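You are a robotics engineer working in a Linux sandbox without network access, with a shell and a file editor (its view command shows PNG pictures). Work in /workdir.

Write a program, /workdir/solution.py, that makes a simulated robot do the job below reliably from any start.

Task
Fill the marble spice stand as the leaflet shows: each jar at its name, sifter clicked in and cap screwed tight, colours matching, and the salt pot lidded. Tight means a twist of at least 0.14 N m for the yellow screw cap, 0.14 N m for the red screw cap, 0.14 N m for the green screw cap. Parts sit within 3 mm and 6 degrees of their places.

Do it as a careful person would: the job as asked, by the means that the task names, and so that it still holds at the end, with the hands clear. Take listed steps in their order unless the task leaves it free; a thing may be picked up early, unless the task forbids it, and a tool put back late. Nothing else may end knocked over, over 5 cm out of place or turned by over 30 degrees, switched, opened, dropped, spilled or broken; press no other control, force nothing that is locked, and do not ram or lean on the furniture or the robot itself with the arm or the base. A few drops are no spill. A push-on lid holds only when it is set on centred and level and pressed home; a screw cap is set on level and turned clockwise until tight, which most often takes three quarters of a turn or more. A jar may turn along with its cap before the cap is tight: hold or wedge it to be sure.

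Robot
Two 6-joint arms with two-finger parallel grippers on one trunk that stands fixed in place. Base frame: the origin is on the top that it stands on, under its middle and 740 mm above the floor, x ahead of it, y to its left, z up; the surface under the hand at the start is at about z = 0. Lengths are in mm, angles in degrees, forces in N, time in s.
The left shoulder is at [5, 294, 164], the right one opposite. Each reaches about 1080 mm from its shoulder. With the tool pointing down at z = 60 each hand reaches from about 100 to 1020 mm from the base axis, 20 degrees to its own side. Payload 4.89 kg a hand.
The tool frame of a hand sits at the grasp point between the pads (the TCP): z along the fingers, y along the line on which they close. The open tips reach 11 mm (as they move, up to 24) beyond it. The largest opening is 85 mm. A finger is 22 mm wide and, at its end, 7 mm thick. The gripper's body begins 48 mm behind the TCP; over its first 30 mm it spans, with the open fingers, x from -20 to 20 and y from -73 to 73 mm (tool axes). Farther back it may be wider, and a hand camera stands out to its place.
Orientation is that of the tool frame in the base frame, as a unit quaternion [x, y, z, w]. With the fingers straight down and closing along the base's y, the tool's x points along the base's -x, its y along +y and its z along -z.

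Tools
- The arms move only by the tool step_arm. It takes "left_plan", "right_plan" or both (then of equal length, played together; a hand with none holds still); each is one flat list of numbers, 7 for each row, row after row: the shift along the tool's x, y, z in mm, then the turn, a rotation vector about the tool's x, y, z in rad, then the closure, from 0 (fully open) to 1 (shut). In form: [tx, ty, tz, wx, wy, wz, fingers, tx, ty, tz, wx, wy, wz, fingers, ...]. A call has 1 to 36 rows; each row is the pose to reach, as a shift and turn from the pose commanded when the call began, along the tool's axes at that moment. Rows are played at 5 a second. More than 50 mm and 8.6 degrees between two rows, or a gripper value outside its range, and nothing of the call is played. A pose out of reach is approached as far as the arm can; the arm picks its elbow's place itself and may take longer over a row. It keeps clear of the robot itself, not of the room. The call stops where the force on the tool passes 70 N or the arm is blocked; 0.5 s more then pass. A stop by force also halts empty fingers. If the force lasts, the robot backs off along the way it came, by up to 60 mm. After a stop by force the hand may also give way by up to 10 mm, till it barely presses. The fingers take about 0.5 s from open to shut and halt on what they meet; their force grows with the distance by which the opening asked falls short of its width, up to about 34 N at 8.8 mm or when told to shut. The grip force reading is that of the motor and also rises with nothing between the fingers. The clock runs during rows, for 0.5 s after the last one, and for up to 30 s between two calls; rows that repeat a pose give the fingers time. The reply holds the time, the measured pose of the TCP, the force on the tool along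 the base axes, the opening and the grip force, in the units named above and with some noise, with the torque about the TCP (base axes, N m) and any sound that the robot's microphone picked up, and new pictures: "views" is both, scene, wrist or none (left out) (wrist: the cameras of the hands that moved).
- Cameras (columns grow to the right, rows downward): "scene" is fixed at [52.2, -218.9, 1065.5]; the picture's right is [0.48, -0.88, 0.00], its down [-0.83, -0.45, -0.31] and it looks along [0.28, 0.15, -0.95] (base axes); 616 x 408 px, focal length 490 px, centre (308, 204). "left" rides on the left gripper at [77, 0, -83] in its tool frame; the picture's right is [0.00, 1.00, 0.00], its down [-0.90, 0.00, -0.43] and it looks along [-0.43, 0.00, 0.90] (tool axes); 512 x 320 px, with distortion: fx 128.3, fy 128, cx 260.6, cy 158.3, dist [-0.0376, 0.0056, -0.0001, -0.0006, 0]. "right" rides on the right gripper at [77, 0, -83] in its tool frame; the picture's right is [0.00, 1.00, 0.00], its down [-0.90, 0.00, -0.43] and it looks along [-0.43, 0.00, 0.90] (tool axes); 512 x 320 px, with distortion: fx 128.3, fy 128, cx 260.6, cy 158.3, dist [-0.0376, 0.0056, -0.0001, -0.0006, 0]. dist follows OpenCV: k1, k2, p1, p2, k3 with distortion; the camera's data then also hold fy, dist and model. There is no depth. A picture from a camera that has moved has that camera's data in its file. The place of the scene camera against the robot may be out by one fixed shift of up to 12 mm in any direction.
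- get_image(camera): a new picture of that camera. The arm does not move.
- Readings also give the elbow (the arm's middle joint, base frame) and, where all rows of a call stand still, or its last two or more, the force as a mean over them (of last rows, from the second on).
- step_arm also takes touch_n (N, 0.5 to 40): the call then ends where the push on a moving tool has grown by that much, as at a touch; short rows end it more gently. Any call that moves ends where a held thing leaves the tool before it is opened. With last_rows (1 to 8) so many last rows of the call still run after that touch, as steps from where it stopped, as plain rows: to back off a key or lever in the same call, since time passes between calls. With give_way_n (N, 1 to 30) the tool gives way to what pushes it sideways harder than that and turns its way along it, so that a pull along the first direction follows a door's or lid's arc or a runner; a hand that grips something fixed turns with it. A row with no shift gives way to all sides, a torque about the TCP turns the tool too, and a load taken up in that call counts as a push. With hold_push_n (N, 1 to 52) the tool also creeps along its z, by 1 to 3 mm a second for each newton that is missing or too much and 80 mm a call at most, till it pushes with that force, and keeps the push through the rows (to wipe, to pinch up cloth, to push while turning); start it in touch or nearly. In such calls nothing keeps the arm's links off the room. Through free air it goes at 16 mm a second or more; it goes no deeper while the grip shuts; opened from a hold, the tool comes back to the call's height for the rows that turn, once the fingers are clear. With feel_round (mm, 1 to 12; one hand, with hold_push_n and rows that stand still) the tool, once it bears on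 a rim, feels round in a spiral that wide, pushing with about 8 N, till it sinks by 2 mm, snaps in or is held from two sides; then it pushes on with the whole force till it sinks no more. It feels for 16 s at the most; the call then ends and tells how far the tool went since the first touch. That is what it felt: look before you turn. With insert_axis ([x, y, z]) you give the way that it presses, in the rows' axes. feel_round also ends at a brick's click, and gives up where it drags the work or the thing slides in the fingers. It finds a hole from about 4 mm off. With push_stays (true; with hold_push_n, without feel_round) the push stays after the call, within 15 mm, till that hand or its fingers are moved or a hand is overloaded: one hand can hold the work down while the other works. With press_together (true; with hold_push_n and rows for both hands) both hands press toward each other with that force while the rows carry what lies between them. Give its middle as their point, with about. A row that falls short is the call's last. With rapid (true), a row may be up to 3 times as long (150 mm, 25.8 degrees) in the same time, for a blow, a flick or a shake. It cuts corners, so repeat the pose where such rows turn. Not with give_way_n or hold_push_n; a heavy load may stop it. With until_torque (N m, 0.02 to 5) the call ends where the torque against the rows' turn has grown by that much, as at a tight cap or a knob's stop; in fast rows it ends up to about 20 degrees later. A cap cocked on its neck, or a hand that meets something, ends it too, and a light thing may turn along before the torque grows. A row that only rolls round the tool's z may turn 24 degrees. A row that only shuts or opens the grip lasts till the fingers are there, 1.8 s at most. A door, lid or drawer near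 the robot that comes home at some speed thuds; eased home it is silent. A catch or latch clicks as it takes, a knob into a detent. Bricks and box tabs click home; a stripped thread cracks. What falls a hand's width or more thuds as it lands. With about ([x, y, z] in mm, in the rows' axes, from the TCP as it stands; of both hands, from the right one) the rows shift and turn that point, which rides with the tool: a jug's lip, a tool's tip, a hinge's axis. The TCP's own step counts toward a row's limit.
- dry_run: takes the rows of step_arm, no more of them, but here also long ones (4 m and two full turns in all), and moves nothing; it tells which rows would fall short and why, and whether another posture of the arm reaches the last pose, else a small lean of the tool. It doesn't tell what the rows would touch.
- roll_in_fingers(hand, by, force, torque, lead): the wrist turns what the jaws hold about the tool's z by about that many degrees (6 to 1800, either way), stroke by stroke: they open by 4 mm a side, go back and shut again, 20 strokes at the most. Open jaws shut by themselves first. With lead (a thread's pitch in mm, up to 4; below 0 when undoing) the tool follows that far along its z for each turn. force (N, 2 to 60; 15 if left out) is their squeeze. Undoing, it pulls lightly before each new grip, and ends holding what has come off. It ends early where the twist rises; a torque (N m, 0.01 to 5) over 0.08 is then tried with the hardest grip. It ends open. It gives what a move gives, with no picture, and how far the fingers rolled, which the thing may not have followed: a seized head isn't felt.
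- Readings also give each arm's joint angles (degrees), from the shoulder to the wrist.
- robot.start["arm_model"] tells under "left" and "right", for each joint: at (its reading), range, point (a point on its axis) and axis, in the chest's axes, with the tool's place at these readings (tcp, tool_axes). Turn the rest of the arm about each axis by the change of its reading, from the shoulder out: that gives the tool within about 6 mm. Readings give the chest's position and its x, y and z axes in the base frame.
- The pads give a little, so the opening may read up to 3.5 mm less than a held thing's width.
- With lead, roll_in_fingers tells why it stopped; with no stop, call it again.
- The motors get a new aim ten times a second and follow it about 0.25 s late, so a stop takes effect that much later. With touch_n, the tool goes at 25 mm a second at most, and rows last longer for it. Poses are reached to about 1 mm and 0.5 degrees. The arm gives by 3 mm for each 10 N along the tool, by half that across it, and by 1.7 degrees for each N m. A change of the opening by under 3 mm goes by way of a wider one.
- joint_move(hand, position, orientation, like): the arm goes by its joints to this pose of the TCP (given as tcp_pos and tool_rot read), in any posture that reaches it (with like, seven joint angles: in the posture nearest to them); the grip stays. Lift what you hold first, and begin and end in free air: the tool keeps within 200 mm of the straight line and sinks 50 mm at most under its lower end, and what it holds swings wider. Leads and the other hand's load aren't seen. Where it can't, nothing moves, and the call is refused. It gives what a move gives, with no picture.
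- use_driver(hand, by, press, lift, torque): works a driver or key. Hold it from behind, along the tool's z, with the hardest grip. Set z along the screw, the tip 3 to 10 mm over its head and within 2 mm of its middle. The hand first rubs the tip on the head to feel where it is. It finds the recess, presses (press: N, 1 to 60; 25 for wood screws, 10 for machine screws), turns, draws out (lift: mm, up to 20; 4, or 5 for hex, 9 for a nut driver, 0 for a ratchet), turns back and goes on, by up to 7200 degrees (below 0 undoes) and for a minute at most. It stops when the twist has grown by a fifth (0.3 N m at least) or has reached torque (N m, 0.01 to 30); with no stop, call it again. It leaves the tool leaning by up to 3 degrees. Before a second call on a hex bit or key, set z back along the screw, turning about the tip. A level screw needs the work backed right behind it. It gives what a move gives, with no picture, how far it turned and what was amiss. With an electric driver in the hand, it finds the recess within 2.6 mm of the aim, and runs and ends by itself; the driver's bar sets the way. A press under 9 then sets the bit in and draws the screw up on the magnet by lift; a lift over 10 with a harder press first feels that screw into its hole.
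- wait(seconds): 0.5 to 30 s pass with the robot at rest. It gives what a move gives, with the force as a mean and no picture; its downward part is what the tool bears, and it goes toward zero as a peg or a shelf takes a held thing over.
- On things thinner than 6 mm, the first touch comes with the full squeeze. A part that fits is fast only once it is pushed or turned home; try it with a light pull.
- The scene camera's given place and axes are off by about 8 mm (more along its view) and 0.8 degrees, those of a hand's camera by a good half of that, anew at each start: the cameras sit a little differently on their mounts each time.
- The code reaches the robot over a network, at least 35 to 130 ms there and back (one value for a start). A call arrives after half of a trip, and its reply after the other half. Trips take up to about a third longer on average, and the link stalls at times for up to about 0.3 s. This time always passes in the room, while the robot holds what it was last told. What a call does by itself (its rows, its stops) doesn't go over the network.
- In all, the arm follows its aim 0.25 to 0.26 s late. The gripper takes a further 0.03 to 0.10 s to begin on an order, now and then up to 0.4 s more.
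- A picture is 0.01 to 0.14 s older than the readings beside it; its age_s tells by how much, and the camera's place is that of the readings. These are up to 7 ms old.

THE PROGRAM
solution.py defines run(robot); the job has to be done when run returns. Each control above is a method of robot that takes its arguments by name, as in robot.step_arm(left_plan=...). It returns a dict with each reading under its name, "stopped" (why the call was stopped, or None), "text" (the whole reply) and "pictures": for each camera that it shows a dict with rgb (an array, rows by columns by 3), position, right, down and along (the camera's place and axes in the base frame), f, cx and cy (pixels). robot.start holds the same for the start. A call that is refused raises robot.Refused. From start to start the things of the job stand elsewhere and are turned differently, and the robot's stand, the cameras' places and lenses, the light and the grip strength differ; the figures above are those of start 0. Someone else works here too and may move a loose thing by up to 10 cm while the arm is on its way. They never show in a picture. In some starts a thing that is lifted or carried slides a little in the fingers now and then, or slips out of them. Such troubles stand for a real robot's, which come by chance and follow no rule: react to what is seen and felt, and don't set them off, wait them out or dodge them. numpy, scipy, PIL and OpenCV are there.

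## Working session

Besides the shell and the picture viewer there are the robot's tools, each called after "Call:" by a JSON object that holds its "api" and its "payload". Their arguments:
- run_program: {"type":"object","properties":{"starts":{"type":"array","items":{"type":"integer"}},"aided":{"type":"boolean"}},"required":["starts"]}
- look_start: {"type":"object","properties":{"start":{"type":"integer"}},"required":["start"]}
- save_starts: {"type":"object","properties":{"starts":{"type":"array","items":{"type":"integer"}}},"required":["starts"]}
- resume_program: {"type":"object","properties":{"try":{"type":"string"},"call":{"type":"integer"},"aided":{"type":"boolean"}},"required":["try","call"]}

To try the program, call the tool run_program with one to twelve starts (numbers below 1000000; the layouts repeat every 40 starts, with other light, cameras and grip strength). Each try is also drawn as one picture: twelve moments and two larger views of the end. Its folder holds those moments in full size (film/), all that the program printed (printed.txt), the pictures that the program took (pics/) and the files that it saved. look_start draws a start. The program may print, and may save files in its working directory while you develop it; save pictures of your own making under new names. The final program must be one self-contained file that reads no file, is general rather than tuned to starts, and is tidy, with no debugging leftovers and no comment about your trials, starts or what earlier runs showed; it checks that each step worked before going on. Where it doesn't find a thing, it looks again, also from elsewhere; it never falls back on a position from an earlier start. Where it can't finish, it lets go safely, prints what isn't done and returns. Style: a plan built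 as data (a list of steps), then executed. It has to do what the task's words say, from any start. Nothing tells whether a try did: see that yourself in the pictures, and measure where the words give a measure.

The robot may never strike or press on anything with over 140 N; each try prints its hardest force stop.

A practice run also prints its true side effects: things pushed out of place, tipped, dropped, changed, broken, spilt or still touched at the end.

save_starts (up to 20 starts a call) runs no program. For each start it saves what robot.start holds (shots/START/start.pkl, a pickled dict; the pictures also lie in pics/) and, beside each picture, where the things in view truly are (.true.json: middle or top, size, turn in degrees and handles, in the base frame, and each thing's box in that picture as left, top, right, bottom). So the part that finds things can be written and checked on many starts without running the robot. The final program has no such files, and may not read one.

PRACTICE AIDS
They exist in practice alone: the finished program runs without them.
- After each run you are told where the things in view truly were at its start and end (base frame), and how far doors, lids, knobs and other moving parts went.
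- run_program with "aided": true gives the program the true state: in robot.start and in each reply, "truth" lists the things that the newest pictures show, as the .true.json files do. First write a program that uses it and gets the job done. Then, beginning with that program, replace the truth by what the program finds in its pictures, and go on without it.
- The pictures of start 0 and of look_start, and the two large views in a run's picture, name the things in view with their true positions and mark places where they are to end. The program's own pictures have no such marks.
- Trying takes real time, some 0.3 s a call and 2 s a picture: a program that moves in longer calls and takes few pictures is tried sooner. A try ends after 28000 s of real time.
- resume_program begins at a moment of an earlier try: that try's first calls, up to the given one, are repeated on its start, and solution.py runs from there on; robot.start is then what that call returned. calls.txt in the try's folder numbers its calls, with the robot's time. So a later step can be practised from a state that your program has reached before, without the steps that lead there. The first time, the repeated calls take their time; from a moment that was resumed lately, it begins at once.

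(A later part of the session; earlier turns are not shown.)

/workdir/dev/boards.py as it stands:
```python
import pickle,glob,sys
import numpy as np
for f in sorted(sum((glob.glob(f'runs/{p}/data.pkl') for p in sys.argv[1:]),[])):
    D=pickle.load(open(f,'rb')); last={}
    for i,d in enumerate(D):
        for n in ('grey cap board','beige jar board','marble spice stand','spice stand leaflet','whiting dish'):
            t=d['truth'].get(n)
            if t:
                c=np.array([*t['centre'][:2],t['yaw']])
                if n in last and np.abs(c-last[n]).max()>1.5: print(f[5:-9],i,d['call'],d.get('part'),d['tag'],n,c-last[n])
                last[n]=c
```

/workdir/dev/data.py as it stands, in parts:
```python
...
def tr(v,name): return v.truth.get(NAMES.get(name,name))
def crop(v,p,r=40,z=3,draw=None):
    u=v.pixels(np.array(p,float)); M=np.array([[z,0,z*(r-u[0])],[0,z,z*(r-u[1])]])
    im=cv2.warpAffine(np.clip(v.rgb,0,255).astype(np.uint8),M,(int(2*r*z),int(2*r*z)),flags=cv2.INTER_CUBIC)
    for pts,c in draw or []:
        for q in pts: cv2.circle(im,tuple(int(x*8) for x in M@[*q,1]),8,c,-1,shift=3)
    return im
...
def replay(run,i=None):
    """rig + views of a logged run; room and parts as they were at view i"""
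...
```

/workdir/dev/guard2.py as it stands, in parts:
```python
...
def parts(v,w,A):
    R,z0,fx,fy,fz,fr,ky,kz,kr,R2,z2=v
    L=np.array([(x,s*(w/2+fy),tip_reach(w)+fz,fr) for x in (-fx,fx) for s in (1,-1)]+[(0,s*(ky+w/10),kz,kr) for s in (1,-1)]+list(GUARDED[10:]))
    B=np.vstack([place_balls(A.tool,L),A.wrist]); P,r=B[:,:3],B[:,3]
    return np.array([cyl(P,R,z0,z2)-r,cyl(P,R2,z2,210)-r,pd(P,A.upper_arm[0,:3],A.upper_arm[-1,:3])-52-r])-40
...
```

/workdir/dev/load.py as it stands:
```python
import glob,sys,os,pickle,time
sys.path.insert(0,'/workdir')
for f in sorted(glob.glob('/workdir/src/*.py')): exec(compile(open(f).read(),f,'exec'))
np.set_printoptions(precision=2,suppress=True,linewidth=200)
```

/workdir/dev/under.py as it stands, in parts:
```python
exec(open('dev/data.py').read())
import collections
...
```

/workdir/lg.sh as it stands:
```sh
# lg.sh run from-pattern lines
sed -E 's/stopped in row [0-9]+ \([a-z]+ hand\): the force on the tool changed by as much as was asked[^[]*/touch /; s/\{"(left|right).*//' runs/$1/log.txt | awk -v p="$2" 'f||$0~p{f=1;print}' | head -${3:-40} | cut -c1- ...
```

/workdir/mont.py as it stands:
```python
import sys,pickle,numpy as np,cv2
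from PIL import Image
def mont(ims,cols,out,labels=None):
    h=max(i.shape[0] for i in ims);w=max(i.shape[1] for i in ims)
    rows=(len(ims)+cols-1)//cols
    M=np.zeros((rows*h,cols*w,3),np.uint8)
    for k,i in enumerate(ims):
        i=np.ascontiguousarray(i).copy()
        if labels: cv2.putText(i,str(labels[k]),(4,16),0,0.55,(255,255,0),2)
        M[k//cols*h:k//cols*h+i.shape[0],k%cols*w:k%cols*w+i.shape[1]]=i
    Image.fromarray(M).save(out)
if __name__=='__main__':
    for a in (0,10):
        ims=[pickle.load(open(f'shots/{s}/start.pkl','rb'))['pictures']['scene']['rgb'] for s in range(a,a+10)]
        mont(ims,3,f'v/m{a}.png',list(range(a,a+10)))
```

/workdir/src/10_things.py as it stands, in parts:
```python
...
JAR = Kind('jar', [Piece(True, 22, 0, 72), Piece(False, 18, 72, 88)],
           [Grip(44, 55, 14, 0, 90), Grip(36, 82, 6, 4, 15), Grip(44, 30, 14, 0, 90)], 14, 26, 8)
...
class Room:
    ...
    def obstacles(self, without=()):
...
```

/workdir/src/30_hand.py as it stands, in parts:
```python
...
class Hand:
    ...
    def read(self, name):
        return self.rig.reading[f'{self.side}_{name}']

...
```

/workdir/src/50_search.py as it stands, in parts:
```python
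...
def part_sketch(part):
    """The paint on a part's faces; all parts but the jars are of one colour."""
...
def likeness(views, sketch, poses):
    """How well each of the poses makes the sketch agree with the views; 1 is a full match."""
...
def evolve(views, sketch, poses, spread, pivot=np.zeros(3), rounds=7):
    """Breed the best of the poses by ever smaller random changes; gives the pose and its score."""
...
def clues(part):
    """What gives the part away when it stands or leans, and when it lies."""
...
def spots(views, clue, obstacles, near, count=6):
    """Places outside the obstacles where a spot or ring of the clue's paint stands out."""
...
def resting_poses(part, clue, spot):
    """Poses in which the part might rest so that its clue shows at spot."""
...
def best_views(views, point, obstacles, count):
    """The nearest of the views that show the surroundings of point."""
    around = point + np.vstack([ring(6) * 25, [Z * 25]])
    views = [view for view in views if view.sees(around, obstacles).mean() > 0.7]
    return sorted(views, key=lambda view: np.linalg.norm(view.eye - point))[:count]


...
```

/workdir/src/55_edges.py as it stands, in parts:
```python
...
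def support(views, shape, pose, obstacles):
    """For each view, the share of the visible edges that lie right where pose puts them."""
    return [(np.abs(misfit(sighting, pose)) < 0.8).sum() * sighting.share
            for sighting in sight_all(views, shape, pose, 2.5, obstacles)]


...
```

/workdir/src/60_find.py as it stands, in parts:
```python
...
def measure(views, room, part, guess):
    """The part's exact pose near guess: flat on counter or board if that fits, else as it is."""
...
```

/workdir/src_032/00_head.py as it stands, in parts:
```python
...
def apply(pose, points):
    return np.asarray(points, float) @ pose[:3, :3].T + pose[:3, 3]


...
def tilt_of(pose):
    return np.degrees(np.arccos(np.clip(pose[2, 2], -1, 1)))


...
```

Call:
{"api": "run_program", "payload": {"starts": [40,44,45,49,52,56,60,64], "aided": true}}

```text
start 40: the program ran to its end; ended at 951 s after 540 calls; force stops 0; side effects: none; picture: runs/033_start40/film.png
truly, at the start (base frame, mm): marble spice stand middle [336.0, -64.0, 20.0], turned -90.0 degrees; square turmeric jar middle [223.0, 188.0, 52.0], turned 41.0 degrees; square paprika jar middle [407.0, 250.0, 52.0], turned -96.0 degrees; square parsley jar middle [351.0, 338.0, 44.0], turned 156.0 degrees; salt pot middle [423.0, 104.0, 32.0], turned -140.0 degrees; salt pot lid middle [471.0, -383.0, 22.0], turned 53.0 degrees; yellow sifter middle [189.0, -426.0, 5.0], turned -175.0 degrees; yellow screw cap middle [393.0, -456.0, 18.0], turned 105.0 degrees; red sifter middle [304.0, -458.0, 13.0], turned 103.0 degrees; red screw cap middle [365.0, -302.0, 18.0], turned 111.0 degrees; green sifter middle [246.0, -289.0, 13.0], turned 143.0 degrees; green screw cap middle [365.0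, -372.0, 18.0], turned 103.0 degrees; spice stand leaflet middle [634.0, -93.0, 133.0], turned -90.0 degrees; grey cap board middle [365.0, -372.0, 4.0], turned -77.0 degrees; beige jar board middle [331.0, 210.0, 4.0], turned -85.0 degrees; whiting steak middle [592.0, 359.0, 17.0], turned -84.0 degrees
truly, at the end (base frame, mm): marble spice stand middle [335.0, -64.0, 20.0], turned -89.0 degrees; square turmeric jar middle [335.0, 49.0, 58.0], turned 1.0 degrees; square paprika jar middle [334.0, -27.0, 58.0], turned -179.0 degrees; square parsley jar middle [336.0, -102.0, 58.0], turned 91.0 degrees; salt pot middle [423.0, 104.0, 32.0], turned -140.0 degrees; salt pot lid middle [479.0, -382.0, 22.0], turned 52.0 degrees; yellow sifter middle [353.0, -319.0, 23.0], turned -38.0 degrees; yellow screw cap middle [401.0, -454.0, 18.0], turned 104.0 degrees; red sifter middle [334.0, -27.0, 100.0], turned 164.0 degrees; red screw cap middle [376.0, -300.0, 18.0], turned 111.0 degrees; green sifter middle [336.0, -102.0, 100.0], turned 84.0 degrees; green screw cap middle [374.0, -370.0, 18.0], turned 102.0 degrees; grey cap board middle [374.0, -370.0, 4.0], turned -78.0 degrees; whiting steak middle [592.0, 424.0, 17.0], turned 95.0 degrees; whiting steak middle [592.0, 359.0, 17.0], turned -84.0 degrees; whiting steak middle [591.0, 483.0, 17.0], turned -102.0 degrees
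yellow sifter: the yellow sifter has left the fingers
yellow sifter: the yellow sifter has left the fingers
yellow sifter: the yellow sifter is not to be found
yellow sifter: the yellow sifter is not to be found
yellow sifter: the yellow sifter is not to be found
yellow sifter: the yellow sifter is not to be found
the later steps cannot be taken
Not done: yellow sifter, yellow cap, red cap, green cap, salt pot, salt pot lid

start 44: the program ran to its end; ended at 1283 s after 721 calls; force stops 0; side effects: none; picture: runs/033_start44/film.png
truly, at the start (base frame, mm): marble spice stand middle [348.0, 19.0, 20.0], turned -77.0 degrees; square paprika jar middle [409.0, 292.0, 52.0], turned 72.0 degrees; square parsley jar middle [200.0, 371.0, 47.0], turned 60.0 degrees; salt pot middle [350.0, 229.0, 36.0], turned 167.0 degrees; salt pot lid middle [456.0, -252.0, 22.0], turned 79.0 degrees; yellow sifter middle [182.0, -328.0, 5.0], turned -76.0 degrees; yellow screw cap middle [401.0, -395.0, 18.0], turned 32.0 degrees; red sifter middle [240.0, -395.0, 13.0], turned 137.0 degrees; red screw cap middle [311.0, -204.0, 18.0], turned -96.0 degrees; green screw cap middle [341.0, -284.0, 18.0], turned 4.0 degrees; spice stand leaflet middle [605.0, 51.0, 133.0], turned -85.0 degrees; grey cap board middle [349.0, -286.0, 4.0], turned -89.0 degrees; whiting steak middle [592.0, 459.0, 17.0], turned -84.0 degrees; whiting steak middle [648.0, 461.0, 17.0], turned 98.0 degrees; beige jar board middle [334.0, 314.0, 4.0], turned -100.0 degrees; whiting steak middle [592.0, 523.0, 17.0], turned 95.0 degrees
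truly, at the end (base frame, mm): marble spice stand middle [348.0, 19.0, 20.0], turned -77.0 degrees; square turmeric jar middle [322.0, 130.0, 58.0], turned 14.0 degrees; square paprika jar middle [339.0, 56.0, 58.0], turned 14.0 degrees; square parsley jar middle [357.0, -17.0, 58.0], turned 14.0 degrees; salt pot middle [350.0, 229.0, 36.0], turned 167.0 degrees; salt pot lid middle [454.0, -249.0, 22.0], turned 79.0 degrees; yellow sifter middle [322.0, 130.0, 100.0], turned -32.0 degrees; yellow screw cap middle [735.0, -1165.0, 21.0], turned 76.0 degrees; red screw cap middle [339.0, 56.0, 100.0], turned 101.0 degrees; green screw cap middle [357.0, -17.0, 100.0], turned -144.0 degrees; whiting steak middle [592.0, 459.0, 17.0], turned -84.0 degrees; beige jar board middle [334.0, 314.0, 4.0], turned -100.0 degrees; grey cap board middle [349.0, -286.0, 4.0], turned -89.0 degrees; whiting steak middle [592.0, 523.0, 17.0], turned 95.0 degrees; whiting steak middle [648.0, 461.0, 17.0], turned 98.0 degrees; whiting steak middle [591.0, 583.0, 17.0], turned -102.0 degrees
yellow sifter: the yellow sifter has left the fingers
yellow cap: the yellow cap has left the fingers
yellow cap: the yellow cap is not to be found
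yellow cap: the yellow cap is not to be found
yellow cap: the yellow cap is not to be found
yellow cap: the yellow cap is not to be found
yellow cap: the yellow cap is not to be found
the later steps cannot be taken
Not done: yellow cap, salt pot, salt pot lid

start 45: the program ran to its end; ended at 1157 s after 626 calls; force stops 0; side effects: none; picture: runs/033_start45/film.png
truly, at the start (base frame, mm): marble spice stand middle [340.0, -78.0, 20.0], turned -90.0 degrees; square turmeric jar middle [275.0, 148.0, 52.0], turned -74.0 degrees; square paprika jar middle [406.0, 268.0, 52.0], turned 32.0 degrees; square parsley jar middle [227.0, 318.0, 52.0], turned -163.0 degrees; salt pot middle [453.0, 47.0, 28.0], turned -16.0 degrees; salt pot lid middle [459.0, -413.0, 18.0], turned -52.0 degrees; yellow sifter middle [189.0, -384.0, 6.0], turned -49.0 degrees; yellow screw cap middle [310.0, -466.0, 18.0], turned 57.0 degrees; red sifter middle [210.0, -480.0, 13.0], turned -132.0 degrees; red screw cap middle [299.0, -285.0, 18.0], turned 14.0 degrees; green sifter middle [219.0, -308.0, 13.0], turned -144.0 degrees; green screw cap middle [337.0, -348.0, 18.0], turned 16.0 degrees; spice stand leaflet middle [630.0, -88.0, 133.0], turned -91.0 degrees; checked tea towel middle [145.0, -938.0, 2.0]; beige jar board middle [315.0, 231.0, 4.0], turned -90.0 degrees; whiting steak middle [592.0, 359.0, 17.0], turned -84.0 degrees
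truly, at the end (base frame, mm): marble spice stand middle [340.0, -78.0, 20.0], turned -90.0 degrees; square turmeric jar middle [340.0, 35.0, 58.0], turned -90.0 degrees; square paprika jar middle [340.0, -40.0, 58.0], turned -91.0 degrees; square parsley jar middle [339.0, -115.0, 58.0], turned 89.0 degrees; salt pot middle [341.0, -191.0, 42.0], turned -16.0 degrees; salt pot lid middle [340.0, -191.0, 75.0], turned -78.0 degrees; yellow screw cap middle [340.0, 35.0, 100.0], turned -82.0 degrees; red screw cap middle [340.0, -40.0, 100.0], turned -178.0 degrees; green screw cap middle [339.0, -115.0, 100.0], turned -140.0 degrees; grey cap board middle [326.0, -378.0, 4.0], turned -87.0 degrees; whiting steak middle [592.0, 423.0, 17.0], turned 95.0 degrees; whiting steak middle [592.0, 359.0, 17.0], turned -84.0 degrees; whiting steak middle [591.0, 483.0, 17.0], turned -102.0 degrees; whiting dish middle [620.0, 422.0, 6.0], turned -90.0 degrees; whiting steak middle [647.0, 421.0, 17.0], turned -98.0 degrees; whiting steak middle [648.0, 361.0, 17.0], turned 98.0 degrees
parsley jar: the parsley jar has left the fingers
paprika jar: the paprika jar has left the fingers
yellow cap: the yellow cap has left the fingers
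yellow cap: the yellow cap has left the fingers
salt pot: the salt pot has left the fingers
salt pot lid: the salt pot lid has left the fingers
The spice stand is filled.

start 49: the program ran to its end; ended at 938 s after 481 calls; force stops 0; side effects: none; picture: runs/033_start49/film.png
truly, at the start (base frame, mm): marble spice stand middle [356.0, -26.0, 20.0], turned -93.0 degrees; square turmeric jar middle [262.0, 21.0, 44.0], turned 148.0 degrees; square paprika jar middle [419.0, 219.0, 52.0], turned 17.0 degrees; square parsley jar middle [303.0, 291.0, 52.0], turned 25.0 degrees; salt pot middle [452.0, 119.0, 28.0], turned 28.0 degrees; salt pot lid middle [510.0, -312.0, 14.0], turned -139.0 degrees; yellow sifter middle [255.0, -313.0, 13.0], turned -53.0 degrees; yellow screw cap middle [423.0, -408.0, 18.0], turned 55.0 degrees; red sifter middle [231.0, -377.0, 13.0], turned -122.0 degrees; red screw cap middle [376.0, -252.0, 18.0], turned 72.0 degrees; green sifter middle [262.0, -253.0, 13.0], turned 90.0 degrees; green screw cap middle [327.0, -353.0, 18.0], turned -101.0 degrees; spice stand leaflet middle [613.0, -28.0, 133.0], turned -86.0 degrees; beige jar board middle [344.0, 270.0, 4.0], turned -92.0 degrees; whiting steak middle [592.0, 409.0, 17.0], turned -84.0 degrees; grey cap board middle [340.0, -323.0, 4.0], turned -90.0 degrees
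truly, at the end (base frame, mm): marble spice stand middle [356.0, -25.0, 20.0], turned -93.0 degrees; square turmeric jar middle [362.0, 87.0, 58.0], turned 86.0 degrees; square paprika jar middle [357.0, 12.0, 58.0], turned -3.0 degrees; square parsley jar middle [354.0, -63.0, 58.0], turned -3.0 degrees; salt pot middle [350.0, -139.0, 42.0], turned -18.0 degrees; salt pot lid middle [350.0, -138.0, 75.0], turned -145.0 degrees; yellow screw cap middle [362.0, 87.0, 100.0], turned -76.0 degrees; red screw cap middle [357.0, 12.0, 100.0], turned -78.0 degrees; green screw cap middle [354.0, -63.0, 100.0], turned 116.0 degrees; whiting steak middle [592.0, 409.0, 17.0], turned -84.0 degrees; whiting steak middle [592.0, 474.0, 17.0], turned 95.0 degrees; grey cap board middle [340.0, -323.0, 4.0], turned -90.0 degrees; whiting steak middle [591.0, 533.0, 17.0], turned -102.0 degrees; beige jar board middle [344.0, 270.0, 4.0], turned -92.0 degrees; whiting dish middle [620.0, 472.0, 6.0], turned -90.0 degrees; whiting steak middle [648.0, 412.0, 17.0], turned 98.0 degrees
yellow sifter: the yellow sifter is not where it was
salt pot lid: the salt pot lid has left the fingers
The spice stand is filled.

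start 52: the program ran to its end; ended at 1545 s after 864 calls; force stops 0; side effects: none; picture: runs/033_start52/film.png
truly, at the start (base frame, mm): marble spice stand middle [356.0, 20.0, 20.0], turned -90.0 degrees; square turmeric jar middle [186.0, 241.0, 44.0], turned -148.0 degrees; square paprika jar middle [539.0, 310.0, 44.0], turned 160.0 degrees; square parsley jar middle [202.0, 427.0, 44.0], turned 136.0 degrees; salt pot middle [405.0, 226.0, 36.0], turned -85.0 degrees; salt pot lid middle [550.0, -246.0, 14.0], turned 52.0 degrees; yellow sifter middle [233.0, -277.0, 13.0], turned 66.0 degrees; yellow screw cap middle [427.0, -436.0, 10.0], turned -44.0 degrees; red sifter middle [175.0, -352.0, 5.0], turned -30.0 degrees; red screw cap middle [326.0, -177.0, 18.0], turned 179.0 degrees; green sifter middle [236.0, -197.0, 13.0], turned -126.0 degrees; green screw cap middle [340.0, -273.0, 18.0], turned 90.0 degrees; spice stand leaflet middle [619.0, 47.0, 133.0], turned -87.0 degrees; grey cap board middle [340.0, -273.0, 4.0], turned -90.0 degrees; beige jar board middle [345.0, 311.0, 4.0], turned -90.0 degrees; whiting steak middle [592.0, 459.0, 17.0], turned -84.0 degrees
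truly, at the end (base frame, mm): marble spice stand middle [356.0, 20.0, 20.0], turned -90.0 degrees; square turmeric jar middle [356.0, 133.0, 58.0], turned 0.0 degrees; square paprika jar middle [356.0, 57.0, 58.0], turned 90.0 degrees; square parsley jar middle [356.0, -18.0, 58.0], turned 89.0 degrees; salt pot middle [356.0, -92.0, 42.0], turned -85.0 degrees; salt pot lid middle [356.0, -92.0, 75.0], turned 84.0 degrees; yellow screw cap middle [356.0, 133.0, 100.0], turned -38.0 degrees; red screw cap middle [356.0, 57.0, 100.0], turned -5.0 degrees; green screw cap middle [356.0, -18.0, 100.0], turned -64.0 degrees; whiting steak middle [592.0, 459.0, 17.0], turned -84.0 degrees; beige jar board middle [345.0, 311.0, 4.0], turned -90.0 degrees; whiting steak middle [592.0, 523.0, 17.0], turned 95.0 degrees; grey cap board middle [340.0, -273.0, 4.0], turned -90.0 degrees; whiting dish middle [620.0, 522.0, 6.0], turned -90.0 degrees; whiting steak middle [647.0, 521.0, 17.0], turned -98.0 degrees
parsley jar: the parsley jar has left the fingers
turmeric jar: the turmeric jar has left the fingers
turmeric jar: the turmeric jar is not to be found
turmeric jar: the turmeric jar is not to be found
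turmeric jar: the turmeric jar has left the fingers
yellow sifter: the yellow sifter has left the fingers
yellow sifter: the yellow sifter has left the fingers
yellow cap: the yellow cap has left the fingers
The spice stand is filled.

start 56: the program ran to its end; ended at 1145 s after 637 calls; force stops 0; side effects: none; picture: runs/033_start56/film.png
truly, at the start (base frame, mm): marble spice stand middle [331.0, -7.0, 20.0], turned 162.0 degrees; square turmeric jar middle [256.0, 125.0, 44.0], turned 169.0 degrees; square paprika jar middle [389.0, 307.0, 52.0], turned 82.0 degrees; square parsley jar middle [204.0, 234.0, 47.0], turned -115.0 degrees; salt pot middle [385.0, 225.0, 36.0], turned -16.0 degrees; salt pot lid middle [475.0, -251.0, 22.0], turned -164.0 degrees; yellow sifter middle [78.0, -140.0, 5.0], turned 139.0 degrees; yellow screw cap middle [308.0, -391.0, 15.0], turned 92.0 degrees; red sifter middle [94.0, -259.0, 5.0], turned -33.0 degrees; red screw cap middle [349.0, -183.0, 18.0], turned -84.0 degrees; green sifter middle [249.0, -174.0, 13.0], turned -16.0 degrees; green screw cap middle [291.0, -268.0, 18.0], turned 32.0 degrees; spice stand leaflet middle [618.0, 44.0, 133.0], turned -87.0 degrees; whiting steak middle [592.0, 459.0, 17.0], turned -84.0 degrees; whiting steak middle [648.0, 462.0, 17.0], turned 98.0 degrees; beige jar board middle [338.0, 300.0, 4.0], turned -81.0 degrees
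truly, at the end (base frame, mm): marble spice stand middle [331.0, -7.0, 20.0], turned 161.0 degrees; square turmeric jar middle [438.0, -42.0, 58.0], turned 159.0 degrees; square paprika jar middle [367.0, -18.0, 58.0], turned 72.0 degrees; square parsley jar middle [296.0, 5.0, 58.0], turned -20.0 degrees; salt pot middle [225.0, 29.0, 42.0], turned -39.0 degrees; salt pot lid middle [224.0, 29.0, 75.0], turned -155.0 degrees; yellow screw cap middle [438.0, -42.0, 100.0], turned -98.0 degrees; red screw cap middle [367.0, -18.0, 100.0], turned 116.0 degrees; green screw cap middle [296.0, 5.0, 100.0], turned -126.0 degrees; whiting steak middle [592.0, 459.0, 17.0], turned -84.0 degrees; beige jar board middle [338.0, 300.0, 4.0], turned -81.0 degrees; whiting steak middle [592.0, 524.0, 17.0], turned 95.0 degrees; grey cap board middle [359.0, -269.0, 4.0], turned -94.0 degrees; whiting steak middle [648.0, 462.0, 17.0], turned 98.0 degrees; whiting steak middle [591.0, 583.0, 17.0], turned -102.0 degrees; whiting dish middle [620.0, 522.0, 6.0], turned -90.0 degrees
parsley jar: the parsley jar has left the fingers
parsley jar: the parsley jar is out of reach
parsley jar: the parsley jar is out of reach
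paprika jar: the paprika jar has left the fingers
parsley jar: the parsley jar has left the fingers
The spice stand is filled.

start 60: the program ran to its end; ended at 1276 s after 689 calls; force stops 0; side effects: none; picture: runs/033_start60/film.png
truly, at the start (base frame, mm): marble spice stand middle [280.0, 14.0, 20.0], turned 163.0 degrees; square turmeric jar middle [226.0, 162.0, 44.0], turned -5.0 degrees; square paprika jar middle [355.0, 308.0, 52.0], turned -111.0 degrees; square parsley jar middle [238.0, 381.0, 52.0], turned -95.0 degrees; salt pot middle [454.0, 265.0, 28.0], turned -178.0 degrees; salt pot lid middle [349.0, -244.0, 22.0], turned -81.0 degrees; yellow sifter middle [150.0, -304.0, 13.0], turned 4.0 degrees; yellow screw cap middle [178.0, -442.0, 10.0], turned -153.0 degrees; red sifter middle [182.0, -352.0, 13.0], turned -81.0 degrees; red screw cap middle [277.0, -205.0, 18.0], turned 81.0 degrees; green sifter middle [238.0, -128.0, 5.0], turned 51.0 degrees; green screw cap middle [267.0, -274.0, 18.0], turned 81.0 degrees; spice stand leaflet middle [575.0, 10.0, 133.0], turned -91.0 degrees; whiting steak middle [542.0, 459.0, 17.0], turned -84.0 degrees; whiting steak middle [598.0, 461.0, 17.0], turned 98.0 degrees; beige jar board middle [281.0, 324.0, 4.0], turned -104.0 degrees
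truly, at the end (base frame, mm): marble spice stand middle [233.0, -33.0, 20.0], turned 164.0 degrees; square turmeric jar middle [341.0, -64.0, 58.0], turned 76.0 degrees; square paprika jar middle [269.0, -44.0, 58.0], turned -106.0 degrees; square parsley jar middle [197.0, -24.0, 58.0], turned -105.0 degrees; salt pot middle [125.0, -4.0, 42.0], turned -179.0 degrees; salt pot lid middle [124.0, -3.0, 75.0], turned -80.0 degrees; yellow screw cap middle [341.0, -64.0, 100.0], turned 84.0 degrees; red screw cap middle [269.0, -44.0, 100.0], turned -80.0 degrees; green screw cap middle [197.0, -24.0, 100.0], turned -103.0 degrees; whiting steak middle [542.0, 459.0, 17.0], turned -84.0 degrees; whiting steak middle [542.0, 523.0, 17.0], turned 95.0 degrees; whiting steak middle [598.0, 461.0, 17.0], turned 98.0 degrees; whiting steak middle [597.0, 521.0, 17.0], turned -98.0 degrees; whiting dish middle [570.0, 522.0, 6.0], turned -90.0 degrees; whiting steak middle [541.0, 583.0, 17.0], turned -102.0 degrees; beige jar board middle [281.0, 324.0, 4.0], turned -104.0 degrees
parsley jar: the parsley jar has left the fingers
parsley jar: the parsley jar has left the fingers
green cap: the green cap has left the fingers
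The spice stand is filled.

start 64: the program ran to its end; ended at 771 s after 408 calls; force stops 0; side effects: none; picture: runs/033_start64/film.png
truly, at the start (base frame, mm): marble spice stand middle [229.0, 55.0, 20.0], turned 175.0 degrees; square turmeric jar middle [233.0, 334.0, 52.0], turned 86.0 degrees; square paprika jar middle [434.0, 416.0, 44.0], turned 58.0 degrees; salt pot middle [399.0, 189.0, 28.0], turned 153.0 degrees; salt pot lid middle [396.0, -169.0, 22.0], turned 51.0 degrees; yellow sifter middle [8.0, -100.0, 5.0], turned -84.0 degrees; yellow screw cap middle [225.0, -235.0, 18.0], turned -86.0 degrees; red sifter middle [181.0, -296.0, 12.0], turned -146.0 degrees; red screw cap middle [281.0, -55.0, 10.0], turned -11.0 degrees; green sifter middle [193.0, -46.0, 5.0], turned 119.0 degrees; green screw cap middle [304.0, -215.0, 18.0], turned 90.0 degrees; spice stand leaflet middle [575.0, 79.0, 133.0], turned -89.0 degrees; whiting steak middle [542.0, 573.0, 17.0], turned 95.0 degrees; whiting steak middle [542.0, 509.0, 17.0], turned -84.0 degrees; whiting steak middle [597.0, 571.0, 17.0], turned -98.0 degrees; whiting steak middle [598.0, 511.0, 17.0], turned 98.0 degrees
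truly, at the end (base frame, mm): marble spice stand middle [229.0, 55.0, 20.0], turned 175.0 degrees; square turmeric jar middle [342.0, 46.0, 58.0], turned -5.0 degrees; square paprika jar middle [267.0, 53.0, 58.0], turned 85.0 degrees; square parsley jar middle [25.0, 661.0, 22.0], turned -141.0 degrees; salt pot middle [399.0, 189.0, 28.0], turned 153.0 degrees; salt pot lid middle [396.0, -169.0, 22.0], turned 51.0 degrees; yellow sifter middle [8.0, -100.0, 5.0], turned -84.0 degrees; yellow screw cap middle [225.0, -235.0, 18.0], turned -86.0 degrees; red sifter middle [181.0, -296.0, 12.0], turned -146.0 degrees; red screw cap middle [281.0, -55.0, 10.0], turned -11.0 degrees; green sifter middle [193.0, -46.0, 5.0], turned 119.0 degrees; green screw cap middle [304.0, -215.0, 18.0], turned 90.0 degrees; grey cap board middle [304.0, -215.0, 4.0], turned -90.0 degrees; beige jar board middle [270.0, 359.0, 4.0], turned -75.0 degrees
parsley jar: the parsley jar has left the fingers
parsley jar: the parsley jar has left the fingers
parsley jar: there is no clear way for the left hand
there is no clear way for the left hand
there is no clear way for the left hand
turmeric jar: the turmeric jar has left the fingers
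parsley jar: there is no clear way for the left hand
there is no clear way for the left hand
there is no clear way for the left hand
parsley jar: there is no clear way for the left hand
there is no clear way for the left hand
there is no clear way for the left hand
parsley jar: there is no clear way for the left hand
there is no clear way for the left hand
there is no clear way for the left hand
the later steps cannot be taken
Not done: parsley jar, yellow sifter, red sifter, green sifter, yellow cap, red cap, green cap, salt pot, salt pot lid
```

```bash
cd /workdir; python3 dev/boards.py '033_*'; grep -c LEANT runs/033_*/log.txt; grep -n -B12 -A10 "find_stand" runs/033_start60/log.txt | cut -c1-200 | head -50; echo; sh lg.sh 033_start64 INJECTED 60 200 | grep -v "attempt\|track_\|check_" | head -40
```

```text
033_start40 50 180 yellow sifter attempt/set_on/set_down grey cap board [ 9.  2. -1.]
033_start45 58 207 yellow sifter attempt/set_on/set_down grey cap board [3. 0. 0.]
033_start60 78 204 parsley jar attempt/set_on marble spice stand [-47. -47.   1.]
runs/033_start40/log.txt:0
runs/033_start44/log.txt:0
runs/033_start45/log.txt:0
runs/033_start49/log.txt:0
runs/033_start52/log.txt:0
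runs/033_start56/log.txt:0
runs/033_start60/log.txt:0
runs/033_start64/log.txt:9
40- 339.7 #176     track_part v72 parsley jar agreed 0.63 moved [-0.1 -0.  -0.9] err [-0.1  0.2 -0.8] tilt 90.3/90
41- 346.6 #180   take v72 done w 44.1
42- 348.8 #181   set_down 
43- 348.8 #182     check_hold v73 err [0.4 0.5 0.6] tilt 90.3/90 gripz 61.8
44- 363.4 #186     > l touch_n=3 | touch [306.2 123.5  62.3] F [0.3 0.  0.5] w 44.1 
45- 364.9 #187     release v73 [306.2 123.5  62.3]
46- 375.4 #194   inspect v76 True [299.2 119.4  44. ] flat True err [ 0.2 -0.6 -0. ] tilt 0.0/0 dyaw -1.0
47- 375.4 #194   take left grip 44 open 68 lean 0 tooltilt 0 yaw -61
48- 381.4 #198     track_part v77 parsley jar agreed 0.98 moved [0.2 0.1 0. ] err [ 0.4 -0.5 -0. ] tilt 0.0/0 dyaw -0.3
49- 388.2 #202   take v77 done w 44.0
50- 390.4 #204   check_hold v78 err [ 0.7 -0.3  0. ] tilt 0.0/0 dyaw -0.3 gripz 62.5
51- 393.0 #206   track_stand v79 False stand err [47.2 47.3] -0.6
52: 393.0 #206   find_stand 
53- 402.4 #212     > l  | None heard: thud, thud [187.7 -43.9 284. ] F [ 0.2 -0.6  0.4] w 51.8 
54- 403.8 #213     INJECTED parsley jar at [244.5   6.6 296.9] stand [280.2  14.3]
55: 403.8 #213     TROUBLE in find_stand : the parsley jar has left the fingers l [188.2 -43.5 284.1] F [-1.2  0.5 -0.8] w 0.3 r [ 404.1 -260.6  299.7] F [0.2 0.5 1.1] w 85.0
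56- 409.7 #215 attempt =========== parsley jar
57- 418.5 #221   inspect v84 False [188.2 -43.6  47.6] flat False err [-240.8 -208.6   25.6] tilt 0.4/90
58- 426.1 #227   inspect v87 False [188.2 -43.6  47.6] flat False err [-240.8 -208.6   25.6] tilt 0.4/90
59- 426.1 #227   search_around parsley jar
60- 434.8 #233     adopt v90 parsley jar score 0.72 [428.8 164.4  22.6] err [-0.2 -0.6  0.6] tilt 90.8/90
61- 442.5 #239   inspect v93 True [428.4 164.4  22.4] flat False err [-0.6 -0.6  0.4] tilt 90.3/90
62- 442.5 #239   take left grip 44 open 68 lean 50 tooltilt 40 yaw -104
63- 456.4 #244     track_part v94 parsley jar agreed 0.63 moved [ 0.4  0.  -0.8] err [-0.2 -0.6 -0.4] tilt 90.3/90
64- 463.3 #248   take v94 done w 44.1
65- 465.5 #249   set_down 
66- 465.5 #250     check_hold v95 err [ 0.3 -0.7 -0. ] tilt 90.3/90 gripz 61.1
67- 478.6 #253     > l touch_n=3 | touch [374.  156.1  61.3] F [ 0.  -0.1  0.4] w 44.1 
68- 480.0 #254     release v95 [373.9 156.2  61.3]
69- 489.7 #261   inspect v98 True [380.  159.8  44. ] flat True err [ 0.  -0.2 -0. ] tilt 0.0/0 dyaw -0.2
70- 489.7 #261   take left grip 44 open 68 lean 0 tooltilt 0 yaw -150
71- 499.9 #265     track_part v99 parsley jar agreed 0.97 moved [-0.  -0.3 -0. ] err [-0.  -0.5 -0. ] tilt 0.0/0 dyaw 0.1
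72- 509.8 #272   take v99 done w 43.9
73- 512.0 #274   check_hold v100 err [-0.  -0.1  0. ] tilt 0.0/0 dyaw 0.1 gripz 63.2
74- 514.5 #276   track_stand v101 False stand err [47.2 47.3] -0.6
75: 514.5 #276   find_stand 
76- 520.7 #282     track_stand v104 True stand err [-0.2 -0.6] 0.7
77- 520.7 #282     locate_stand v104 True stand err [-0.2 -0.6] 0.7
78- 524.5 #284   track_stand v105 True stand err [-0.3 -0.4] 0.6
79- 524.5 #284   check_hold v105 err [ 0.3 -0.3 -0.6] tilt 0.5/0 dyaw -0.6 gripz 63.2
80- 535.2 #289   > l touch_n=7 | touch [195.6 -23.5  77. ] F [ 0.2 -0.3  1.6] w 43.9 
81- 536.6 #290   release v105 [195.5 -23.5  77. ]
82- 539.3 #293   track_stand v106 True stand err [-0.1 -0.3] 0.6
83- 539.3 #293   track_part v106 parsley jar agreed 0.93 moved [-0.9 -0.1  0. ] err [-0.2  0.5 -0. ] tilt 0.0/0 dyaw -0.4
84- 539.3 #293 attempt =========== turmeric jar
85- 546.2 #299   inspect v109 True [211.2 165.2  44. ] flat True err [ 0.2  0.2 -0. ] tilt 0.0/0 dyaw -0.6

 184.0 #91      INJECTED parsley jar at [342.4 432.5 201.5] stand [228.6  55.4]
 184.0 #91      TROUBLE in set_down : the parsley jar has left the fingers l [322.7 421.  203.4] F [ 0.  -0.1  0.1] w 0.1 r [ 441.  -421.3  300.5] F [-0.5 -0.1 -0.2] w 85.0
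 193.4 #98    inspect v35 False [301.9 381.3  39.8] flat False err [ 217.9 -201.7   17.8] tilt 81.2/90 (old)
 200.0 #104   inspect v38 False [301.9 381.3  39.8] flat False err [ 217.9 -201.7   17.8] tilt 81.2/90 (old)
 200.0 #104   search_around parsley jar
 208.0 #110     adopt v41 parsley jar score 0.81 [ 82.9 582.7  22.5] err [-1.1 -0.3  0.5] tilt 89.2/90
 240.6 #111   > l  | None LEANT the left upper arm leant on something, up to 55 N [212.3 597.9 148.3] F [-0.6  0.6  0.3] w 0.1 {'the left upper arm leant on something, up to 55 N': '', 'hardest press 
 243.1 #113   > l  | None LEANT the left upper arm leant on something, up to 44 N [165.  621.  145.3] F [ 0.6 -0.1  0.5] w 0.1 {'the left upper arm leant on something, up to 44 N': '', 'hardest press 
 243.1 #114   inspect v43 True [ 85.1 582.3  25.2] flat False err [ 1.1 -0.7  3.2] tilt 90.9/90
 243.1 #114   take left grip 36 open 60 lean 90 tooltilt 15 yaw -180
 259.6 #122   take v44 done w 35.6
 261.6 #123   > l  | None LEANT the left upper arm leant on something, up to 15 N [ 38.9 597.8 163.4] F [-4.1 10.8 -3.5] w 36.4 {'the left upper arm leant on something, up to 15 N': '', 'hardest press
 261.6 #123   set_down 
 261.6 #124     TROUBLE in set_down : there is no clear way for the left hand l [ 38.9 597.8 163.4] F [-4.1 10.8 -3.5] w 36.4 r [ 441.  -421.3  300.5] F [ 0.9 -0.2 -0.7] w 85.0
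 265.3 #125   > l  | None LEANT the left upper arm leant on something, up to 14 N [ 38.2 598.4 167.7] F [-8.9 12.7 -1.2] w 36.4 {'the left upper arm leant on something, up to 14 N': '', 'hardest press
 265.3 #125   set_down 
 265.3 #126     TROUBLE in set_down : there is no clear way for the left hand l [ 38.2 598.4 167.7] F [-8.9 12.7 -1.2] w 36.4 r [ 441.  -421.3  300.5] F [-0.1  0.2  0.1] w 85.0
 269.2 #127   > l  | None LEANT the left upper arm leant on something, up to 14 N [ 38.2 598.4 167.8] F [-7.7 12.4 -1.6] w 36.4 {'the left upper arm leant on something, up to 14 N': '', 'hardest press
 269.2 #127   set_down 
 269.2 #128     TROUBLE in set_down : there is no clear way for the left hand l [ 38.2 598.4 167.8] F [-7.7 12.4 -1.6] w 36.4 r [ 441.  -421.3  300.5] F [-0.9 -1.4  0.6] w 85.0
 273.1 #129   > l  | None LEANT the left upper arm leant on something, up to 14 N [ 38.3 598.4 167.9] F [-8.2 12.2 -1.3] w 36.4 {'the left upper arm leant on something, up to 14 N': '', 'hardest press
 274.3 #130   > l touch_n=3 | touch LEANT the left upper arm leant on something, up to 14 N [ 38.4 598.4 166.6] F [-0.6  1.7  0.4] w 36.4 {'the left upper arm leant on something, up to 14 N': '', 'har
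 275.7 #131   > l  | None heard: thud [ 38.4 598.4 166.5] F [ 0.4 -1.   1. ] w 52.1 {'hardest press of base, trunk or arm so far': '54 N'}
 275.7 #131   release v47 [ 38.4 598.4 166.5]
 291.8 #140   inspect v50 False [262.7 407.3  30.4] flat False err [-0.3  0.3  0.4] tilt 90.0/90
 299.4 #146   inspect v53 True [262.4 407.2  30.2] flat False err [-0.6  0.2  0.2] tilt 90.1/90
 299.4 #146   take left grip 44 open 68 lean 50 tooltilt 40 yaw -97
 320.1 #156   take v54 done w 44.1
 322.2 #157   > l  | None LEANT the left upper arm leant on something, up to 28 N [271.7 466.3 149.5] F [ 11.1   6.6 -11.1] w 44.1 {'the left upper arm leant on something, up to 28 N': '', 'hardest pr
 322.2 #157   set_down 
 327.3 #159     > l  | None LEANT the left upper arm leant on something, up to 16 N [322.9 313.3 187.4] F [ 0.5  0.2 -0.6] w 44.1 {'the left upper arm leant on something, up to 16 N': '', 'hardest pre
 334.8 #161     > l touch_n=3 | touch [328.2 315.9  68. ] F [0.5 0.7 0.7] w 44.1 {'hardest press of base, trunk or arm so far': '54 N'}
 336.2 #162     release v55 [328.2 315.9  67.9]
 344.7 #169   inspect v58 True [337.9 313.2  29.6] flat False err [-0.1  0.2 -0.4] tilt 89.7/90
 344.7 #169   take left grip 44 open 68 lean 50 tooltilt 40 yaw -26
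 363.1 #180   take v59 done w 43.9
 365.3 #181   set_down 
 368.6 #183     > l  | None heard: thud [366.6 329.2 153.6] F [-0.8 -0.6  0.5] w 52.2 {'hardest press of base, trunk or arm so far': '54 N'}
 369.9 #184     INJECTED turmeric jar at [371.6 321.3 149. ] stand [228.6  55.4]
 369.9 #184     TROUBLE in set_down : the turmeric jar has left the fingers l [366.6 329.2 153.5] F [ 0.3 -0.1 -0.6] w 0.2 r [ 441.  -421.3  300.5] F [-0.4  0.3  0.1] w 85.0
```

```bash
cd /workdir; sh lg.sh 033_start40 INJECTED 50 200 | grep -v "track_st\|check_" | head -36; echo; grep -A28 "INJECTED turm" runs/033_start52/log.txt | cut -c1-200 | head -34; echo; grep -A18 "INJECTED" runs/033_start56/log.txt | cut -c1-200 | head -20
```

```text
 295.2 #157     INJECTED yellow sifter at [ 239.3 -403.1  147. ] stand [335.6 -64.2]
 295.2 #157     TROUBLE in set_down : the yellow sifter has left the fingers l [394.3  19.9 298.8] F [ 0.7 -0.6 -0.7] w 56.3 r [ 249.1 -383.5  145.7] F [-0.2 -0.3 -0.7] w 0.0
 300.9 #159 attempt =========== yellow sifter
 307.4 #165   inspect v48 True [ 225.6 -382.8    5. ] flat False err [0.6 0.2 0. ] tilt 180.0/180
 307.4 #165   take right grip 28 open 52 lean 130 tooltilt 50 yaw 30
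 317.8 #169     track_part v49 yellow sifter agreed 0.74 moved [-0.4  0.6  0.2] err [0.1 0.8 0.2] tilt 180.0/180
 328.3 #178   take v49 done w 28.5
 330.1 #179   set_down 
 333.6 #181     > r  | None heard: thud [ 262.3 -262.8  147.9] F [1.3 0.2 0.4] w 36.1 
 334.8 #182     INJECTED yellow sifter at [ 265.2 -280.6  149.3] stand [335.6 -64.2]
 334.8 #182     TROUBLE in set_down : the yellow sifter has left the fingers l [440.3 418.2 301.5] F [0.4 0.2 0.2] w 56.3 r [ 262.1 -262.6  147.9] F [-0.6 -0.4  0.5] w 0.0
 337.8 #183 attempt =========== yellow sifter
 344.8 #189   adopt v53 red sifter score 0.87 [ 312.4 -454.1   13. ] err [ 0.4 -0.1  0. ] tilt 0.0/0
 344.8 #189   adopt v53 green sifter score 0.87 [ 247.9 -272.2    8.8] err [-0.1  0.8 -0.2] tilt 18.7/21
 344.8 #189   adopt v53 red cap score 0.56 [ 375.1 -299.6   18. ] err [-0.9  0.4  0. ] tilt 0.0/0
 344.8 #189   inspect v53 False [ 261.9 -281.9   36.1] flat False err [-92.1  37.1  13.1] tilt 113.3/64
 352.2 #195   inspect v56 False [ 261.9 -281.9   36.1] flat False err [-92.1  37.1  13.1] tilt 113.3/64
 352.2 #195   search_around yellow sifter
 366.6 #207   inspect v62 False [ 261.9 -281.9   36.1] flat False err [-92.1  37.1  13.1] tilt 113.3/64
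 372.9 #213   inspect v65 False [ 261.9 -281.9   36.1] flat False err [-92.1  37.1  13.1] tilt 113.3/64
 372.9 #213   search_everywhere yellow sifter
 428.0 #255   inspect v86 False [ 353.6 -319.5   23.3] flat False err [-0.4 -0.5  0.3] tilt 64.6/64
 428.0 #255   inspect v86 False [ 353.6 -319.5   23.3] flat False err [-0.4 -0.5  0.3] tilt 64.6/64
 428.0 #255   TROUBLE in set_on : the yellow sifter is not to be found l [201.  147.7 227.8] F [ 0.9 -0.4 -0.6] w 56.3 r [ 119.1 -170.1  250.1] F [0.2 0.  0.3] w 0.0
 465.0 #257 attempt =========== green sifter
 472.3 #263   inspect v89 True [ 247.9 -272.2    8.6] flat False err [-0.1  0.8 -0.4] tilt 18.2/21
 472.3 #263   take right grip 36 open 60 lean 0 tooltilt 18 yaw 89
 482.6 #267     track_part v90 green sifter agreed 0.89 moved [-0.2 -0.3  0.4] err [-0.3  0.6 -0. ] tilt 18.2/21
 490.7 #274   take v90 done w 36.0
 492.6 #275   set_down 
 502.3 #279     > r touch_n=3 | touch [ 221.2 -182.5   27.6] F [-0.1  0.  -1.4] w 36.0 
 503.7 #280     release v91 [ 221.2 -182.5   27.6]
 511.4 #287   inspect v94 True [ 220.7 -182.9    5. ] flat True err [-0.3  0.1 -0. ] tilt 0.0/0
 511.4 #287   take right grip 36 open 60 lean 0 tooltilt 0 yaw 20
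 521.5 #291     track_part v95 green sifter agreed 1.00 moved [ 0.6  0.3 -0. ] err [ 0.2  0.4 -0. ] tilt 0.0/0
 529.9 #298   take v95 done w 35.4

 265.1 #152     INJECTED turmeric jar at [249.2 275.6 188.8] stand [355.9  19.8]
 265.1 #152     TROUBLE in set_down : the turmeric jar has left the fingers l [301.2 276.3 186. ] F [0.  0.2 0. ] w 0.1 r [ 440.  -420.8  301.6] F [-0.2  0.1  0.3] w 85.0
 267.4 #153 attempt =========== turmeric jar
 273.4 #159   inspect v52 False [297.  278.7  46.6] flat False err [82.  -2.3 -2.4] tilt 0.2/11
 280.5 #165   inspect v55 False [297.  278.7  46.6] flat False err [82.  -2.3 -2.4] tilt 0.2/11
 280.5 #165   search_around turmeric jar
 296.5 #177   inspect v61 False [297.  278.7  46.6] flat False err [82.  -2.3 -2.4] tilt 0.2/11
 303.3 #183   inspect v64 False [297.  278.7  46.6] flat False err [82.  -2.3 -2.4] tilt 0.2/11
 303.3 #183   search_everywhere turmeric jar
 367.2 #231     track_stand v88 True stand err [-0.1  0. ] -0.3
 367.2 #231   TROUBLE in set_on : the turmeric jar is not to be found l [120.7 170.6 250. ] F [-0.1  0.   0.7] w 0.1 r [ 119.7 -170.8  249.3] F [-0.2 -0.3 -0.5] w 85.0
 405.4 #233 attempt =========== turmeric jar
 405.4 #233   search_around turmeric jar
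 405.4 #233   search_everywhere turmeric jar
 467.8 #281     track_stand v112 True stand err [-0.2 -0.2] -0.3
 467.8 #281   TROUBLE in set_on : the turmeric jar is not to be found l [119.8 169.6 249.8] F [0.  0.4 0.3] w 0.1 r [ 120.2 -169.9  248.9] F [0.  0.5 0.4] w 85.0
 506.0 #283 attempt =========== paprika jar
 512.3 #289   inspect v115 True [539.5 310.   44. ] flat True err [ 0.5 -0.  -0. ] tilt 0.0/0 dyaw -0.4
 512.3 #289   take left grip 44 open 68 lean 0 tooltilt 0 yaw -20
 519.0 #293     track_part v116 paprika jar agreed 0.71 moved [-0.1 -0.3 -0. ] err [ 0.4 -0.3 -0. ] tilt 0.0/0 dyaw -0.2
 526.7 #298   take v116 done w 44.0
 528.9 #300   check_hold v117 err [-0.   0.4  0.4] tilt 0.6/0 dyaw -0.2 gripz 63.9
 532.0 #302   track_stand v118 True stand err [-0.3 -0. ] -0.4
 532.0 #302   check_hold v118 err [-0.4 -0.5  0.2] tilt 0.4/0 dyaw -0.5 gripz 63.9
 541.2 #306   > l touch_n=7 | touch [355.8  57.8  80.4] F [-0.8  0.1  0.4] w 44.0 
 542.6 #307   release v118 [355.8  57.8  80.4]
 545.2 #310   track_stand v119 True stand err [-0.3  0.2] -0.4
 545.2 #310   track_part v119 paprika jar agreed 0.90 moved [0.2 0.4 0. ] err [0.1 0.1 0. ] tilt 0.0/0 dyaw -0.4
 580.5 #338 attempt =========== turmeric jar
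--
 735.0 #426   INJECTED turmeric jar at [308.1 265.3 191.1] stand [355.8  20. ]
 735.0 #426   TROUBLE in look_at_seat : the turmeric jar has left the fingers l [316.9 250.2 196.9] F [ 0.2 -0.6  0.2] w 0.1 r [ 119.3 -168.6  250.3] F [ 0.6 -0.1  0.4] w 85.0
 741.2 #428 attempt =========== turmeric jar
 747.3 #434   inspect v170 False [378.  345.9  29.9] flat False err [-0.   0.9 -0.1] tilt 90.1/90

 174.3 #86    INJECTED parsley jar at [318.  177.3 208. ] stand [331.4  -6.4]
 174.3 #86    TROUBLE in look_at_seat : the parsley jar has left the fingers l [329.5 149.2 210. ] F [-0.5 -0.2  0. ] w 0.0 r [ 303.2 -299.5  261.3] F [0.1 0.2 0.6] w 85.0
 180.2 #88  attempt =========== parsley jar
 186.7 #94    inspect v32 False [307.5  92.6  22.3] flat False err [ 1.5 -0.4  0.3] tilt 90.1/90
 194.0 #100   inspect v35 True [307.3  92.6  22.3] flat False err [ 1.3 -0.4  0.3] tilt 90.2/90
 194.0 #100   draw_out parsley jar
 194.0 #100     TROUBLE in draw_out : the parsley jar is out of reach l [304.2  97.8 145.5] F [-0.4  0.   0. ] w 0.0 r [ 439.  -420.1  300.1] F [0.7 1.  0.4] w 85.0
 200.0 #101 attempt =========== parsley jar
 206.8 #107   inspect v38 True [307.5  92.7  22.4] flat False err [ 1.5 -0.3  0.4] tilt 90.2/90
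 206.8 #107   draw_out parsley jar
 206.8 #107     TROUBLE in draw_out : the parsley jar is out of reach l [305.3  93.6 144.6] F [ 0.2 -0.6 -0.5] w 0.0 r [ 438.9 -420.3  300. ] F [ 0.4 -1.   0. ] w 85.0
 212.8 #108 attempt =========== paprika jar
 218.6 #114   inspect v41 True [389.3 307.7  52. ] flat True err [ 0.3  0.7 -0. ] tilt 0.0/0 dyaw -0.5
 218.6 #114   take left grip 44 open 68 lean 0 tooltilt 0 yaw -9
 225.0 #118     track_part v42 paprika jar agreed 0.92 moved [0.1 0.1 0. ] err [ 0.4  0.8 -0. ] tilt 0.0/0 dyaw -0.2
 232.5 #123   take v42 done w 43.8
 234.7 #125   check_hold v43 err [ 0.4 -0.   0.3] tilt 0.1/0 dyaw -0.2 gripz 63.2
 236.7 #126   > l  | None heard: thud [445.7 116.6 206.1] F [ 0.5 -0.3 -0.3] w 52.0 
 238.1 #127   INJECTED paprika jar at [435.3 199.7 206.4] stand [331.4  -6.4]
 238.1 #127   TROUBLE in look_at_seat : the paprika jar has left the fingers l [445.6 117.3 206. ] F [ 0.7  0.4 -0.1] w 0.0 r [ 438.9 -420.3  300.1] F [0.  0.7 0. ] w 85.0
```

```bash
cd /workdir
cat > /tmp/w.py <<'EOF'
exec(open('dev/data.py').read())
np.set_printoptions(precision=1,suppress=True)
rig,V=replay('033_start52',58); room=rig.room; p=room.parts['turmeric jar']; t=tr(V[58],'turmeric jar'); print(t['centre'],t['tilt'],[(q.name,q.middle) for q in room.parts.values() if q.pose is not None and q.kind is JAR])
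c=np.array(t['centre'])
for a,b in ((50,53),(56,59),(65,89)):
    views=V[a:b]; ob=room.obstacles([p])
    for clue in clues(p):
        for s in spots(views,clue,ob,None):
            shown=best_views(views,s,ob,5)
            if np.linalg.norm((s-c)[:2])<50:
                print(a,clue.paint,s,len(shown))
                if len(shown)>=2:
                    pose,score=evolve(shown,part_sketch(p),resting_poses(p,clue,s),(4,4,4,8,8,8),Z*clue.anchor); m=measure(shown,room,p,pose)
                    print('   ',round(score,2),round(m.score,2),apply(m.pose,Z*44)-c,tilt_of(m.pose),support(shown,partial(part_edges,p),m.pose,ob),{q.name:likeness(shown,part_sketch(q),m.pose[None]) for q in room.parts.values() if q.kind is JAR})
mont([crop(v,c,r=50,z=3) for v in V[50:59]+best_views(V[65:89],c+Z*40,None,3)],6,'v/a.png')
EOF
python3 /tmp/w.py
```

```text
[215.0, 281.0, 49.0] 11 [('turmeric jar', array([297. , 278.7,  46.6])), ('paprika jar', array([539.9, 309.9,  44. ])), ('parsley jar', array([356.5, -16.7,  58. ]))]
50 pale [208. 280.  88.] 1
50 ochre [232. 292.  35.] 3
    0.38 0.03 [-13.7  -2.4  -5. ] 0.0 [np.float64(0.12658227848101267), np.float64(0.12048192771084337), np.float64(0.22093023255813954)] {'turmeric jar': array([0.2]), 'paprika jar': array([0.1]), 'parsley jar': array([0.1])}
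50 ochre [204. 268.  35.] 3
    0.21 0.04 [-24.9  -3.2 -22. ] 90.50194595690436 [np.float64(0.12903225806451613), np.float64(0.18181818181818182), np.float64(0.5208333333333333)] {'turmeric jar': array([0.1]), 'paprika jar': array([0.1]), 'parsley jar': array([0.1])}
56 pale [208. 280.  88.] 3
    0.52 0.17 [-6.9  0.2  3. ] 1.2074182697257333e-06 [np.float64(0.5802469135802468), np.float64(0.5625), np.float64(0.4173913043478261)] {'turmeric jar': array([0.3]), 'paprika jar': array([0.2]), 'parsley jar': array([0.2])}
56 ochre [216. 288.  35.] 3
    0.16 0.04 [ -8.3 -10.2 -14.8] 97.96055714088918 [np.float64(0.2096774193548387), np.float64(0.05454545454545454), np.float64(0.58)] {'turmeric jar': array([0.1]), 'paprika jar': array([0.1]), 'parsley jar': array([0.1])}
65 pale [208. 280.  88.] 5
    0.81 0.16 [-7.7 -0.7  3. ] 1.9090959104164224e-06 [np.float64(0.7037037037037037), np.float64(0.49382716049382713), np.float64(0.6082474226804123), np.float64(0.4473684210526315), np.float64(0.24)] {'turmeric jar': array([0.3]), 'paprika jar': array([0.3]), 'parsley jar': array([0.3])}
65 ochre [220. 288.  35.] 5
    0.2 0.05 [ -1.    1.9 -15.1] 106.7915550989474 [np.float64(0.0819672131147541), np.float64(0.20634920634920634), np.float64(0.3469387755102041), np.float64(0.2696629213483146), np.float64(0.46153846153846156)] {'turmeric jar': array([0.2]), 'paprika jar': array([0.1]), 'parsley jar': array([0.1])}
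```

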